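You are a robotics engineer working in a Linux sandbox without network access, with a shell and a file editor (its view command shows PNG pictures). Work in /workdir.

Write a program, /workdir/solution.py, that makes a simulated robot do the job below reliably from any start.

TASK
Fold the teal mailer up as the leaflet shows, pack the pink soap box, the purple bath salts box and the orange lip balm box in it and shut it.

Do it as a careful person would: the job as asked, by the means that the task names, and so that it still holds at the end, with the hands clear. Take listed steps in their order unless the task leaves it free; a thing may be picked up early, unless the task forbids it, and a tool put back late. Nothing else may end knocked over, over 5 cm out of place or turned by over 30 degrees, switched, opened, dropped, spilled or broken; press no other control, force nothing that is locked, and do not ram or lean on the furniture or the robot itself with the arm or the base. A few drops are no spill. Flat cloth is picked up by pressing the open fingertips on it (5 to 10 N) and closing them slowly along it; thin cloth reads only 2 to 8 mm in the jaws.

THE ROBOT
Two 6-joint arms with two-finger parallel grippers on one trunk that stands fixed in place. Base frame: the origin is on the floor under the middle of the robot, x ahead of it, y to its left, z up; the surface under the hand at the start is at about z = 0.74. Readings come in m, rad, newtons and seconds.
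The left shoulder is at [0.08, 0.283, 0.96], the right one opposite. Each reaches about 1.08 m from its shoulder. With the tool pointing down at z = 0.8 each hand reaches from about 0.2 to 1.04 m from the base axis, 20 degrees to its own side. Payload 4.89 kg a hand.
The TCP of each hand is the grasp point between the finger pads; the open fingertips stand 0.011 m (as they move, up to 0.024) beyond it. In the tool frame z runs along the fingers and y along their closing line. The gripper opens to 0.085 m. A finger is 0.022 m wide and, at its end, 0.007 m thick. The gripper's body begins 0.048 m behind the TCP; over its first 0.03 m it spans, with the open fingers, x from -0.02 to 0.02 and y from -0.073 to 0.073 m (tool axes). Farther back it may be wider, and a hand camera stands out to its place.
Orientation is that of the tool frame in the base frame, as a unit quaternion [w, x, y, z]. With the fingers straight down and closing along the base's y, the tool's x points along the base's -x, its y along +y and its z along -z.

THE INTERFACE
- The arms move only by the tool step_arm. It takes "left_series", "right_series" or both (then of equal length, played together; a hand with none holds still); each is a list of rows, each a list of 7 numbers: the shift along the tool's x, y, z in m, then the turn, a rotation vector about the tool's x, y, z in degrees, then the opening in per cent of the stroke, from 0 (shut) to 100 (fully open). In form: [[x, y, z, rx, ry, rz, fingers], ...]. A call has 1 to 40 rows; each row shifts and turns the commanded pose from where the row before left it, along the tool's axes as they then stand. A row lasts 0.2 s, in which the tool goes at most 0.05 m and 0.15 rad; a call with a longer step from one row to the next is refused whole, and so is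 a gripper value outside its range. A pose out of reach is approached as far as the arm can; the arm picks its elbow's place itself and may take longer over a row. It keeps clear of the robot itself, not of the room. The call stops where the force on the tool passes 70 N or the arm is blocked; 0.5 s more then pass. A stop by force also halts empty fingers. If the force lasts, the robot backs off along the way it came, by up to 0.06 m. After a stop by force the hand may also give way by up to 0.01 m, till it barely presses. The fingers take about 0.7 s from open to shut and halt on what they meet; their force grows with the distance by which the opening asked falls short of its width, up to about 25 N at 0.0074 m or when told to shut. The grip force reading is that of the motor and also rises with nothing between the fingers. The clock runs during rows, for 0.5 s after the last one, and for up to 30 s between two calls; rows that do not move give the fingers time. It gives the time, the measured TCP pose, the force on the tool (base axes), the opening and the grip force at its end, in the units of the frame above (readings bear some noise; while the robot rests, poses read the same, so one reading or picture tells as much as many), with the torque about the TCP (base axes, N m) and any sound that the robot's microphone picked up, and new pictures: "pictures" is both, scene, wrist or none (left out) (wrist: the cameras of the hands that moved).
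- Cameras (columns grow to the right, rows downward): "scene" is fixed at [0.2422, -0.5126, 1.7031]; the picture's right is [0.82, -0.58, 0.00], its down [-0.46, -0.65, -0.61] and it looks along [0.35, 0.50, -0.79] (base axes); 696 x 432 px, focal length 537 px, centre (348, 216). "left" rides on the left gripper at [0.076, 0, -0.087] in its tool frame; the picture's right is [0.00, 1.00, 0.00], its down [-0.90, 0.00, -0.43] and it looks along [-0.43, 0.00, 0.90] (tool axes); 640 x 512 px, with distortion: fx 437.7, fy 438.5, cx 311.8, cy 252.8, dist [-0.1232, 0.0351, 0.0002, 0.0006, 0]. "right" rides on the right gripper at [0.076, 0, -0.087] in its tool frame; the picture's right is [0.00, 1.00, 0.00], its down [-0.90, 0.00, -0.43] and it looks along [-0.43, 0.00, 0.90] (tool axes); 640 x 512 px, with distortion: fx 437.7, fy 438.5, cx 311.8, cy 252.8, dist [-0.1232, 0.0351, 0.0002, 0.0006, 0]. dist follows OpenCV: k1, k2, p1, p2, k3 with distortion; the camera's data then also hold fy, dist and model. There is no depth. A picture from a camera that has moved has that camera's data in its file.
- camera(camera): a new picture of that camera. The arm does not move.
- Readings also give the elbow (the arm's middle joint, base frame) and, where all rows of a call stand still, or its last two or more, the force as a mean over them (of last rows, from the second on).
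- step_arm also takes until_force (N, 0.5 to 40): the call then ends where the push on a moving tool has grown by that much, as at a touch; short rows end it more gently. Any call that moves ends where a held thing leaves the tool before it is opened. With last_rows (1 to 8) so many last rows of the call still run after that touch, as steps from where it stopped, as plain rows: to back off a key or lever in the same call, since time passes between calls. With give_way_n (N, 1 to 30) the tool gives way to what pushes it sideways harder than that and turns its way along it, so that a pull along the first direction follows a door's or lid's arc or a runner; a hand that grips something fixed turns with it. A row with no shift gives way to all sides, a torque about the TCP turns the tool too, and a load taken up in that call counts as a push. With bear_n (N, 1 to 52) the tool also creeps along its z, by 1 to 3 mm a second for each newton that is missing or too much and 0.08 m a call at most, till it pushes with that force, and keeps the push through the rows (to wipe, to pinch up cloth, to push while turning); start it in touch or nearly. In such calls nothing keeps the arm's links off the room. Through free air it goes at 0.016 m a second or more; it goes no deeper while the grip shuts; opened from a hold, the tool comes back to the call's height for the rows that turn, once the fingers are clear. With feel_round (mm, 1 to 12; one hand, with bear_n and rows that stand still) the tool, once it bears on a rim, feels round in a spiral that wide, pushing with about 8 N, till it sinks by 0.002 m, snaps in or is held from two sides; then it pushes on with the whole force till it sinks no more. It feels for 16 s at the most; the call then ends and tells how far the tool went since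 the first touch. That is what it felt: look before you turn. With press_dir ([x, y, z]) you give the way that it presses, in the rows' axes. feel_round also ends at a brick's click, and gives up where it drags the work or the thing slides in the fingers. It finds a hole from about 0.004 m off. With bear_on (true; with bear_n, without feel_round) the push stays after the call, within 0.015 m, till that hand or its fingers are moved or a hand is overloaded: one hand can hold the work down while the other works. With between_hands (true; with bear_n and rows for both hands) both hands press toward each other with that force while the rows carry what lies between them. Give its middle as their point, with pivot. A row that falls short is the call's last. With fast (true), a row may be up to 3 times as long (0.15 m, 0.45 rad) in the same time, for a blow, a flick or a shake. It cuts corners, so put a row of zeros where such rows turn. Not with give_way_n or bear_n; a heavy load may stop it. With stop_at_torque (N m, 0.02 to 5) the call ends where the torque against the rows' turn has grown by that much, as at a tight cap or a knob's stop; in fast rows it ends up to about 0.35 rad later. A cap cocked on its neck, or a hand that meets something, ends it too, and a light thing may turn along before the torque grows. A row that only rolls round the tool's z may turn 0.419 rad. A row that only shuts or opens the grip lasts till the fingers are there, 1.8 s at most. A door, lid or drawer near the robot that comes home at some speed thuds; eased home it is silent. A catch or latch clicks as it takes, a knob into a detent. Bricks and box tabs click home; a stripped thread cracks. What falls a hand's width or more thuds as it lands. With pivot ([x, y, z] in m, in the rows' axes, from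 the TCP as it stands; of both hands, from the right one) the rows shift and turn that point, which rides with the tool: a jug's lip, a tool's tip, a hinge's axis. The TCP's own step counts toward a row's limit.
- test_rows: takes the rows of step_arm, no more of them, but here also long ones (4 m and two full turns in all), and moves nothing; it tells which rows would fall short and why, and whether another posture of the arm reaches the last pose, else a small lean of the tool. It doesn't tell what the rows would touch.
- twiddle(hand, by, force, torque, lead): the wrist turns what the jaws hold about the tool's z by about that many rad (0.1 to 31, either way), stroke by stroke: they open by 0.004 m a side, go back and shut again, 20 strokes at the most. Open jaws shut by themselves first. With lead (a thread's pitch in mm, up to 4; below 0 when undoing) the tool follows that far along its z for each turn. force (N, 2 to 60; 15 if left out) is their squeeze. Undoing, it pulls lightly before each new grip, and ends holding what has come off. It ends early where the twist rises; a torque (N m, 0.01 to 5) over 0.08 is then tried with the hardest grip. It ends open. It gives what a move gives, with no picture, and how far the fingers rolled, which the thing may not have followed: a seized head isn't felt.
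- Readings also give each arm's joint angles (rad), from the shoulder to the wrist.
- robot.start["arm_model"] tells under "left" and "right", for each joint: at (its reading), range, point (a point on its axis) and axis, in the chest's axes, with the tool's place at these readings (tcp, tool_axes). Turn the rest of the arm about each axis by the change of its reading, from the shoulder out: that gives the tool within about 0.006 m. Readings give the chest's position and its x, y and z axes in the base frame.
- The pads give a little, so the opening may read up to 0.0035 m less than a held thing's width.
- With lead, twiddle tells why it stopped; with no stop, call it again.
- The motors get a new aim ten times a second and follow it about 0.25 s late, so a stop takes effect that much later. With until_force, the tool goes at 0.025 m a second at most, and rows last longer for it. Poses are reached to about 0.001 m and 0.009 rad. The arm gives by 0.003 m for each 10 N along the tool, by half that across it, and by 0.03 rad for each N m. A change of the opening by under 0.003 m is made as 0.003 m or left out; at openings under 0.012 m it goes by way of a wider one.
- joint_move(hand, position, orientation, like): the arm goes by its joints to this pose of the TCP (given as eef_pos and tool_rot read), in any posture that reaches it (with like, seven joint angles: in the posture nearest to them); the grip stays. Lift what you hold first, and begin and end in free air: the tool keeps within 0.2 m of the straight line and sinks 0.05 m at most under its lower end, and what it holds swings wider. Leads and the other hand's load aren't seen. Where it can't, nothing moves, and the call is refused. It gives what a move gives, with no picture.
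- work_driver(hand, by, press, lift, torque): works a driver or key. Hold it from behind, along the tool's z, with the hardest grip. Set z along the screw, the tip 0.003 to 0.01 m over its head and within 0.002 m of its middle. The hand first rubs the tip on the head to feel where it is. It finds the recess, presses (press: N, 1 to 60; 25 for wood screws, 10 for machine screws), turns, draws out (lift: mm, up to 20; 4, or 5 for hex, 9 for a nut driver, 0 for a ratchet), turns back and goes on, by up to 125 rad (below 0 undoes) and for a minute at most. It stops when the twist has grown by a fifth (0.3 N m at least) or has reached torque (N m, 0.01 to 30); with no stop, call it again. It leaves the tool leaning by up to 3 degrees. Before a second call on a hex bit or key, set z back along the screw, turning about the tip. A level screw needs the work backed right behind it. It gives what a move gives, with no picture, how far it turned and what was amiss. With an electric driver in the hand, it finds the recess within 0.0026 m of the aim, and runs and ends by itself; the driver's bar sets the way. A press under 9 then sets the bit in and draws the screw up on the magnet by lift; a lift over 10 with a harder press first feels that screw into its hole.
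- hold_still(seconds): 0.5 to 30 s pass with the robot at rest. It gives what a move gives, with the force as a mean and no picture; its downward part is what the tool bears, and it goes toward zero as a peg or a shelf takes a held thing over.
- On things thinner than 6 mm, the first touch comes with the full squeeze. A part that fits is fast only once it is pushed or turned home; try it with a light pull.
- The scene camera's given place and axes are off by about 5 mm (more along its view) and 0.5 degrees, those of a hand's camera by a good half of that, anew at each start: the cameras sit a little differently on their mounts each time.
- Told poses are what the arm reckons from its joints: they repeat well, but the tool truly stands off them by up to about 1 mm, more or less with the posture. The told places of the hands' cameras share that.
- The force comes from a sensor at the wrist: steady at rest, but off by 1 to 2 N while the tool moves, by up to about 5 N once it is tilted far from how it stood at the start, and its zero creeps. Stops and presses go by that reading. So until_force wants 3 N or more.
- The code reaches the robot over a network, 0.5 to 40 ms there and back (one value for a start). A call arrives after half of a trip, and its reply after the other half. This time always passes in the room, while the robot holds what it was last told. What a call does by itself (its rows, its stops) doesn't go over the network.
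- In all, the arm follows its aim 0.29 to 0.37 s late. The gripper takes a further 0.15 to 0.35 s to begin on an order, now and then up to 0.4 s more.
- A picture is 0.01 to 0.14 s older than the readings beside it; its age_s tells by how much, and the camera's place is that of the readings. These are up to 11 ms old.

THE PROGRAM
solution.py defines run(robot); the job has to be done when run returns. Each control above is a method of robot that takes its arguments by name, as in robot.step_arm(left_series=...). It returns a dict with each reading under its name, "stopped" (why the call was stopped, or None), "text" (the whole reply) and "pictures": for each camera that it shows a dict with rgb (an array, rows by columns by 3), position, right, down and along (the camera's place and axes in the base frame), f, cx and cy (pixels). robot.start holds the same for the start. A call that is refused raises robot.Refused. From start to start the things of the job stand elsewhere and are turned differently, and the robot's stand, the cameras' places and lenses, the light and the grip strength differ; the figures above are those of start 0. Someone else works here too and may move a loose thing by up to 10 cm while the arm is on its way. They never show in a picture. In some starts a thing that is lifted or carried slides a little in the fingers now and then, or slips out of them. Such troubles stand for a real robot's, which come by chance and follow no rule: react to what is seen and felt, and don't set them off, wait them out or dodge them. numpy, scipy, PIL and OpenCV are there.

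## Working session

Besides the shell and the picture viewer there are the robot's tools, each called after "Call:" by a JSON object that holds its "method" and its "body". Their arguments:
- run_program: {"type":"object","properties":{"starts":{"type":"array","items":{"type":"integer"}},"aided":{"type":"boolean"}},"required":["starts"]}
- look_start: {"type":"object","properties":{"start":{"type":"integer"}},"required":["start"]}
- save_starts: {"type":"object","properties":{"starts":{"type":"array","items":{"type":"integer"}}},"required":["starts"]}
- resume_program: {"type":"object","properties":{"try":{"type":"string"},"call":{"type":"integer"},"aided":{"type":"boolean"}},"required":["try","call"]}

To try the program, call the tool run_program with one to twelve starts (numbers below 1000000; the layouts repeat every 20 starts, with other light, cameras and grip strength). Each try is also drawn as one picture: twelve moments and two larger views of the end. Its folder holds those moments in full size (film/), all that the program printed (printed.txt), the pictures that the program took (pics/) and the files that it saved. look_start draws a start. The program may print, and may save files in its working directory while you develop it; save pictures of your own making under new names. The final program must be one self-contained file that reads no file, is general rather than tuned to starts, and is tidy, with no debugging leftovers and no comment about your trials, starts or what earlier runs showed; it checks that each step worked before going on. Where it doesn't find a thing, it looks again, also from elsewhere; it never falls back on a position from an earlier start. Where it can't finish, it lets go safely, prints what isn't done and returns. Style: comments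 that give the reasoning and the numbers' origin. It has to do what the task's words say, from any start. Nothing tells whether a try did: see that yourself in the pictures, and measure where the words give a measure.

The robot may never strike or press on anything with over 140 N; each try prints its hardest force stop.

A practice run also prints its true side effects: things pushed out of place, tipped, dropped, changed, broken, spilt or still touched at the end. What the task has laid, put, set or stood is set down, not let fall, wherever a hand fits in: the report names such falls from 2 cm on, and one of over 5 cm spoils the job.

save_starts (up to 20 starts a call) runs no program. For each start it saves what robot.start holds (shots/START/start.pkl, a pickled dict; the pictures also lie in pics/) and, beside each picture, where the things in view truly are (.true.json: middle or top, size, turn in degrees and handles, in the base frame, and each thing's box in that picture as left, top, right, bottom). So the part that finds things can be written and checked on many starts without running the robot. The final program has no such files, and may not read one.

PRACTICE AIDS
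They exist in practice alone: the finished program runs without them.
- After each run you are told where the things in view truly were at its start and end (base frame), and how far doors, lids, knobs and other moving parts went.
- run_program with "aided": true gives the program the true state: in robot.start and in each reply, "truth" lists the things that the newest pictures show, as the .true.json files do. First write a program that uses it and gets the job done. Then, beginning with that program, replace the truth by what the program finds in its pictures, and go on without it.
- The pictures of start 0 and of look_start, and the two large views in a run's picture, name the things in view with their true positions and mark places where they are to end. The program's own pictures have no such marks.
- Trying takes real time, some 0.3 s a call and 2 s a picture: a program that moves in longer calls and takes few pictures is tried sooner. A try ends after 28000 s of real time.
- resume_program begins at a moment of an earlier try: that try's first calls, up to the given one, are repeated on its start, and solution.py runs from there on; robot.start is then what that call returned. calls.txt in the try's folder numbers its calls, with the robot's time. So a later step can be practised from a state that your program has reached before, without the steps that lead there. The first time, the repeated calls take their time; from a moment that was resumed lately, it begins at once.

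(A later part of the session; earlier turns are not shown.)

```bash
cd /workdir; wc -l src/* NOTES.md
```

```text
   71 src/1_head.py
  104 src/2_model.py
  264 src/3_vision.py
  203 src/4_hands.py
  123 src/5_ways.py
  608 src/6_job.py
   45 NOTES.md
 1418 total
```

```bash
cd /workdir; cat src/1_head.py src/2_model.py src/4_hands.py
```

```text
"""Fold the teal mailer, pack the three small boxes in it and shut it.

The mailer is modelled as a tree of flat panels on hinges. After every step both hand cameras
look at it, the model is fitted to the pictures, and the step is repeated unless its hinge
stands as it should. One hand always holds the light mailer while the other one folds.

Lengths are in mm and angles in degrees. The room frame is the base frame with z = 0 on the
table. The mailer's frame has its origin under the middle of the floor panel, u to the mailer's
right and v toward the lid.
"""
import re
from collections import Counter, namedtuple
from itertools import product

import cv2
import numpy as np
from scipy.spatial import cKDTree
from scipy.spatial.distance import cdist
from scipy.spatial.transform import Rotation

TABLE = 740.0                      # height of the table top in the base frame
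LEFT, RIGHT = 'left', 'right'
SIDE = {LEFT: -1, RIGHT: 1}        # sign of u on a hand's own side of the mailer
OTHER = {LEFT: RIGHT, RIGHT: LEFT}
U, V, Z = np.eye(3)


class Blocked(Exception):
    """A move ended early: something was in the way, or the pose was out of reach."""


class GiveUp(Exception):
    """A step did not work in several attempts."""


# ------------------------------------------------------------------ small geometry

def sin(a):
    return np.sin(np.radians(a))


def cos(a):
    return np.cos(np.radians(a))


def bearing(d):
    return np.degrees(np.arctan2(d[1], d[0]))


def nearest(a, b, period):
    """The angle a, shifted by whole periods to lie closest to b."""
    return b + (a - b + period / 2) % period - period / 2


def unit(v):
    return v / np.maximum(np.linalg.norm(v, axis=-1, keepdims=True), 1e-9)


def turn(axis, angle):
    return cv2.Rodrigues(np.radians(angle) * np.asarray(axis, float))[0]


def steps(a, b, size):
    """Values from a (left out) to b, no further apart than size."""
    return np.linspace(a, b, int(np.ceil(abs(b - a) / size)) + 1)[1:]


def grid(*axes):
    return np.stack(np.meshgrid(*axes, indexing='ij'), -1).reshape(-1, len(axes))


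# ------------------------------------------------------------------ the mailer and the boxes
# All sizes were measured in rectified hand-camera pictures of the flat blank and of the boxes.

CARD = 3.0                         # thickness; the hinges lie in the middle of the card
Panel = namedtuple('Panel', 'parent hinge outward outline')
Item = namedtuple('Item', 'length width height tint')

# tint: least and greatest [log(red/green), log(blue/green)] of a box's main colour, less the wood's
ITEMS = {'purple bath salts box': Item(70, 46, 18, ((-0.08, 0.42), (0.07, 0.75))),
         'orange lip balm box': Item(66, 30, 18, ((0.12, -0.65), (0.36, 0.06))),
         'pink soap box': Item(70, 46, 20, ((0.07, 0.22), (0.30, 0.46)))}


def make_panels():
    """The panels of the flat blank, parents first; outlines run anticlockwise."""
    def both(half):
        return half + [(-u, v) for u, v in half[::-1]]

    panels = {
        'floor': Panel(None, None, None, both([(93.3, -56.5), (93.3, 56.5)])),
        'front wall': Panel('floor', 56.5, -V, both([(4, -111), (11, -121.5), (90, -121.5), (90, -56.5)])),
        'back wall': Panel('floor', 56.5, V, both([(90, 56.5), (90, 121.5)])),
        'lid': Panel('back wall', 121.5, V, both([(82, 121.5), (82, 231)])),
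        'flap': Panel('lid', 231, V, both([(77.5, 231), (77.5, 268), (75.8, 276.4), (71, 283.5),
                                           (64, 288.3), (55.5, 290)]))}
    ear = [(90, 60), (139, 60), (142.5, 64), (142.5, 103.7), (117, 118), (90, 119.5)]
    wing = [(82, 124), (92, 125.5), (102, 130), (112, 138), (124, 151), (138, 171), (138, 204.6), (82, 224.5)]
    for side, s in SIDE.items():
        for name, parent, outline in (
                ('outer wall', 'floor', [(93.3, -58), (158.3, -58), (158.3, 58), (93.3, 58)]),
                ('wall top', side + ' outer wall', [(158.3, -54), (165.2, -54), (165.2, 54), (158.3, 54)]),
                ('inner wall', side + ' wall top', [(165.2, -54), (228.7, -51), (228.7, 51), (165.2, 54)]),
                ('back ear', 'back wall', ear),
                ('front ear', 'front wall', [(u, -v) for u, v in ear[::-1]]),
                ('wing', 'lid', wing)):
            panels[f'{side} {name}'] = Panel(parent, min(u for u, _ in outline), s * U,
                                             [(s * u, v) for u, v in outline[::s]])
    return panels


PANELS = make_panels()
NAMES = list(PANELS)
HINGES = NAMES[1:]
MAP_ORIGIN = np.array([250, 140])  # where the mailer's origin lies in PANEL_MAP
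PANEL_MAP = np.full((450, 500), -1, np.int16)   # the flat blank at 1 mm a cell: index of the panel
for _index, _panel in enumerate(PANELS.values()):
    cv2.fillPoly(PANEL_MAP, [np.int32((_panel.outline + MAP_ORIGIN) * 8)], _index, shift=3)


def panel_at(flat):
    column, row = np.rint(np.clip(flat[..., :2] + MAP_ORIGIN, 0, (499, 449))).astype(int).T
    return PANEL_MAP[row, column].T


def outline_samples(spacing=5):
    """Points along all outlines: panel, place, direction, and the hinge they lie on (0: a cut edge)."""
    rows = []
    for index, panel in enumerate(PANELS.values()):
        corners = np.c_[panel.outline, np.full(len(panel.outline), CARD / 2)]
        for a, b in zip(corners, np.roll(corners, -1, 0)):
            count, along = max(1, int(np.linalg.norm(b - a) / spacing)), unit(b - a)
            for place in a + np.outer((np.arange(count) + 0.5) / count, b - a):
                beyond = panel_at(place + 1.5 * np.cross(along, Z))
                joined = beyond >= 0 and (PANELS[NAMES[beyond]].parent == NAMES[index]
                                          or panel.parent == NAMES[beyond])
                rows.append((index, place, along, max(index, beyond) if joined else 0))
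    return [np.array(column) for column in zip(*rows)]


EDGE_PANEL, EDGE_PLACE, EDGE_ALONG, EDGE_HINGE = outline_samples()
SPOT_PLACE = grid(np.arange(-240, 241, 20), np.arange(-110, 291, 20), [CARD / 2])
SPOT_PLACE = SPOT_PLACE[panel_at(SPOT_PLACE) >= 0]      # points spread evenly over the card
SPOT_PANEL = panel_at(SPOT_PLACE)


def panel_frames(state):
    """Rotation and shift that take each panel from the flat blank to its place in the room."""
    turns, shifts = [turn(Z, state['yaw'])], [np.array([state['x'], state['y'], 0.0])]
    for name in HINGES:
        panel = PANELS[name]
        parent = NAMES.index(panel.parent)
        fold = turn((panel.outward[1], -panel.outward[0], 0), state[name])
        hinge = panel.hinge * panel.outward + CARD / 2 * Z
        turns.append(turns[parent] @ fold)
        shifts.append(turns[parent] @ (hinge - fold @ hinge) + shifts[parent])
    return np.array(turns), np.array(shifts)


def folded(frames, panels, flat):
    """Places in the room of points of the flat blank."""
    return np.einsum('nij,nj->ni', frames[0][panels], flat) + frames[1][panels]


def behind_card(frames, eye, points, own=-1):
    """Which points a panel (other than their own) hides from the eye."""
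    turns, shifts = frames
    start = np.einsum('kji,kj->ki', turns, eye - shifts)[:, None]
    way = (points - eye) @ turns
    share = (CARD / 2 - start[..., 2]) / np.where(np.abs(way[..., 2]) < 1e-6, 1e-6, way[..., 2])
    index = np.arange(len(NAMES))[:, None]
    hit = panel_at(start + share[..., None] * way) == index
    return (hit & (share > 0) & (share < 1) & (index != own)).any(0)


# ------------------------------------------------------------------ moving the hands

# A waypoint: the point between the fingertips' ends, the tool's axes, the opening. None: as before.
Pose = namedtuple('Pose', 'tip axes width', defaults=(None, None, None))
STROKE = 85.0


def tip_length(width):
    """From the TCP to the fingertips' ends. The fingers swing on 57.3 mm links, which gives the
    told 11 mm when open and 24 mm when shut."""
    return np.sqrt(57.3 ** 2 - (width / 2 - 5.4) ** 2) - 32.7


def swing_between(a, b):
    """The shortest rotation vector (degrees) that takes direction a to direction b."""
    across = np.cross(a, b)
    return unit(across) * np.degrees(np.arctan2(np.linalg.norm(across), a @ b))


def tool(camera, lean_u=0, lean_v=0):
    """Axes of a tool that points down, its camera toward the bearing `camera`, its upper end leaning
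    toward +u and +v. The fingers close across the camera's bearing."""
    down = -unit(np.array([np.tan(np.radians(lean_u)), np.tan(np.radians(lean_v)), 1]))
    return turn(swing_between(-Z, down), 1) @ turn(Z, camera) @ np.diag([1.0, -1.0, -1.0])


def leaning(camera, lean):
    """The same, leaning by `lean` toward the side of its camera."""
    return turn(np.cross(Z, turn(Z, camera) @ U), lean) @ tool(camera)


def looking_at(target, eye):
    """The shut hand with its camera at eye. The part of the picture that the fingers leave free has
    its middle 17 degrees off the tool's axis; the target is put there."""
    back = np.subtract(eye, target)
    axes = leaning(bearing(back), 90 - bearing((np.hypot(*back[:2]), back[2])) - 17)
    return Pose(eye + axes @ (-76, 0, 87 + tip_length(0)), axes, 0)


class Hands:
    """Turns waypoints into the rows of step_arm, and keeps track of what the arms were told."""

    def __init__(self, robot):
        self.robot, self.reading = robot, robot.start
        self.clicked = False
        self.width = {hand: min(self.opening(hand), STROKE) for hand in SIDE}
        self.aim = {hand: self.measured(hand) for hand in SIDE}
        self.work_in()

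    def work_in(self, x=0, y=0, yaw=0):
        """Choose the frame of waypoints and readings; the room's if none is given."""
        self.origin, self.frame = np.array([x, y, 0.0]), turn(Z, yaw)

    def measured(self, hand):
        return (np.asarray(self.reading[hand + '_eef_pos']) * 1000 - TABLE * Z,
                Rotation.from_quat(np.roll(self.reading[hand + '_tool_rot'], -1)).as_matrix())

    def opening(self, hand):
        return self.reading[hand + '_width'] * 1000

    def force(self, hand):
        return self.reading[hand + '_force'] @ self.frame

    def tip(self, hand, felt=False):
        """Where the fingertips were told to be, or (felt) where they are."""
        tcp, axes = self.measured(hand) if felt else self.aim[hand]
        return (tcp + axes[:, 2] * tip_length(self.width[hand]) - self.origin) @ self.frame

    def rows(self, hand, start, goal, count):
        """Rows from one pose (in the room) to the next, and the pose after each."""
        swing, roll = self.split_turn(hand, start.axes, goal.axes)
        rows, poses = [], [start]
        for share in np.arange(1, count + 1) / count:
            old = poses[-1]
            new = Pose(start.tip + share * (goal.tip - start.tip),
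                       turn(swing, share) @ start.axes @ turn(Z, roll * share),
                       start.width + share * (goal.width - start.width))
            shift = (self.tcp(new) - self.tcp(old)) @ old.axes / 1000
            spin = Rotation.from_matrix(old.axes.T @ new.axes).as_rotvec(degrees=True)
            rows.append([*shift.tolist(), *spin.tolist(), float(np.clip(100 * new.width / STROKE, 0, 100))])
            poses.append(new)
        return rows, poses[1:]

    @staticmethod
    def tcp(pose):
        return pose.tip - pose.axes[:, 2] * tip_length(pose.width)

    @staticmethod
    def split_turn(hand, start, goal):
        """A turn as a swing of the tool's axis and a roll about it. The last joint ends where the
        camera points ahead and a little inward, so the roll goes the way that does not pass there."""
        swing = swing_between(start[:, 2], goal[:, 2])
        roll = bearing((turn(swing, 1) @ start).T @ goal[:, 0])
        middle = 180 + 30 * SIDE[hand]
        before, after = (nearest(bearing(turn(swing_between(axes[:, 2], -Z), 1) @ axes[:, 0]), middle, 360)
                         for axes in (start, goal))
        return swing, nearest(roll, before - after, 360)

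    def move(self, hand, way, **options):
        return self.move_both({hand: way}, **options)

    def move_both(self, ways, step=40, bear=None, stay=False, touch=None, carrying=False):
        """Go through the waypoints, at most `step` a row. bear: (force, direction) to press with
        meanwhile, and to stay with afterwards. touch: force at which to stop; tells whether it did."""
        now = {hand: Pose(self.origin + self.frame @ self.tip(hand), self.aim[hand][1], self.width[hand])
               for hand in ways}
        rows, poses, legs = {hand: [] for hand in ways}, {hand: [] for hand in ways}, []
        for leg in range(max(map(len, ways.values()))):
            goals, count = {}, 1
            for hand, way in ways.items():
                old, (tip, axes, width) = now[hand], way[min(leg, len(way) - 1)]
                new = goals[hand] = Pose(old.tip if tip is None else self.origin + self.frame @ tip,
                                         old.axes if axes is None else self.frame @ axes,
                                         old.width if width is None else width)
                swing, roll = self.split_turn(hand, old.axes, new.axes)
                angle, length = np.hypot(np.linalg.norm(swing), roll), np.linalg.norm(new.tip - old.tip)
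                travel = length + 0.45 * angle + abs(tip_length(new.width) - tip_length(old.width))
                # A row may move the TCP by 50 mm and turn it by 8.6 degrees.
                count = max(count, int(np.ceil(max(length / step, angle / 8, travel / 48) - 1e-6)))
            for hand in ways:
                more_rows, more_poses = self.rows(hand, now[hand], goals[hand], count)
                rows[hand] += more_rows
                poses[hand] += more_poses
            now, legs = goals, legs + [leg] * count

        options = {'until_force': touch} if touch else {}
        if bear:
            axes = self.aim[next(iter(ways))][1]
            options = {'bear_n': bear[0], 'press_dir': (self.frame @ bear[1] @ axes).tolist(), 'bear_on': stay}
        for first in range(0, len(legs), 40):
            self.call(self.robot.step_arm, **{hand + '_series': rows[hand][first:first + 40] for hand in ways},
                      **options)
            stopped = self.reading['stopped'] or ''
            fell_short = 'as far as' in self.reading['text']
            row = re.search(r'row (\d+)', stopped)
            last = min(first + (int(row[1]) if row else 40), len(legs)) - 1
            for hand in ways:
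                pose = poses[hand][last]
                self.aim[hand], self.width[hand] = (self.tcp(pose), pose.axes), pose.width
            for hand in SIDE if stopped else ways:
                self.correct_aim(hand, always=bool(bear or stopped or fell_short))
            if 'left the tool' in stopped and not carrying:     # card that came off the fingers
                rest = {hand: way[min(legs[last], len(way) - 1):] for hand, way in ways.items()}
                rest = {hand: [Pose(way[0].tip, *self.kept(ways[hand], legs[last]))] + way[1:]
                        for hand, way in rest.items()}
                return self.move_both(rest, step, bear, stay, touch)
            if touch and stopped and 'left the tool' not in stopped:
                return True
            if stopped or fell_short:
                raise Blocked(stopped or 'out of reach')
        return False

    @staticmethod
    def kept(way, leg):
        """The axes and the opening that hold at a waypoint."""
        return [next((pose[k] for pose in way[leg::-1] if pose[k] is not None), None) for k in (1, 2)]

    def correct_aim(self, hand, always):
        """Pressing and stops shift the arm's aim. It lies beyond the measured pose by the arm's give:
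        0.18 mm a newton across the tool and twice that along it."""
        tcp, axes = self.measured(hand)
        force = np.asarray(self.reading[hand + '_force'])
        aim, (told, told_axes) = tcp - 0.18 * (force + axes[:, 2] * (axes[:, 2] @ force)), self.aim[hand]
        free = np.linalg.norm(force) < 3
        askew = np.degrees(Rotation.from_matrix(told_axes.T @ axes).magnitude()) > (1 if free else 4)
        self.aim[hand] = (aim if always or (free and np.linalg.norm(aim - told) > 1.5) else told,
                          axes if askew else told_axes)

    def call(self, control, **arguments):
        self.reading = control(**arguments)
        self.clicked |= 'click' in self.reading['text']

    def grip(self, hand, width):
        self.call(self.robot.step_arm, **{hand + '_series': [[0] * 6 + [100 * min(width, STROKE) / STROKE]]})
        self.width[hand] = min(width, STROKE)

    def press(self, hand, force, rows=4, direction=-Z, stay=True):
        self.move(hand, [Pose()] * rows, bear=(force, direction), stay=stay)

    def wait(self, seconds):
        self.call(self.robot.hold_still, seconds=seconds)

    def hold(self, hand, place, axes, width, force=35, brace=0):
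        """Press the fingertips on the card at place, and keep them there. The arm's give also pushes
        them sideways, which would make the card creep: that push is taken out, or set to brace (N, along v)."""
        tip = place + (width / 2 * abs(axes[2, 1]) + 11 * abs(axes[2, 0])) * Z    # the lowest corner touches
        self.move(hand, [Pose(tip + 30 * Z, axes, width), Pose(tip + 12 * Z), Pose(tip + 3 * Z)], step=30)
        self.press(hand, force)
        for _ in range(2):
            aside = self.force(hand) * (1, 1, 0) + brace * V
            if np.linalg.norm(aside) < 2.5:
                break
            self.move(hand, [Pose(self.tip(hand) + aside / 4), Pose(), Pose()], bear=(force, -Z), stay=True)

    def rising(self, hand, height):
        """Waypoints that first take all load off the fingertips and then go straight up."""
        tip = self.tip(hand, felt=True)
        return [Pose(tip + Z), Pose(tip + 5 * Z), Pose(tip + max(height - tip[2], 5) * Z)]

    def picture(self, hand):
        return View(hand, self.robot.camera(camera=hand)['pictures'][hand])
```

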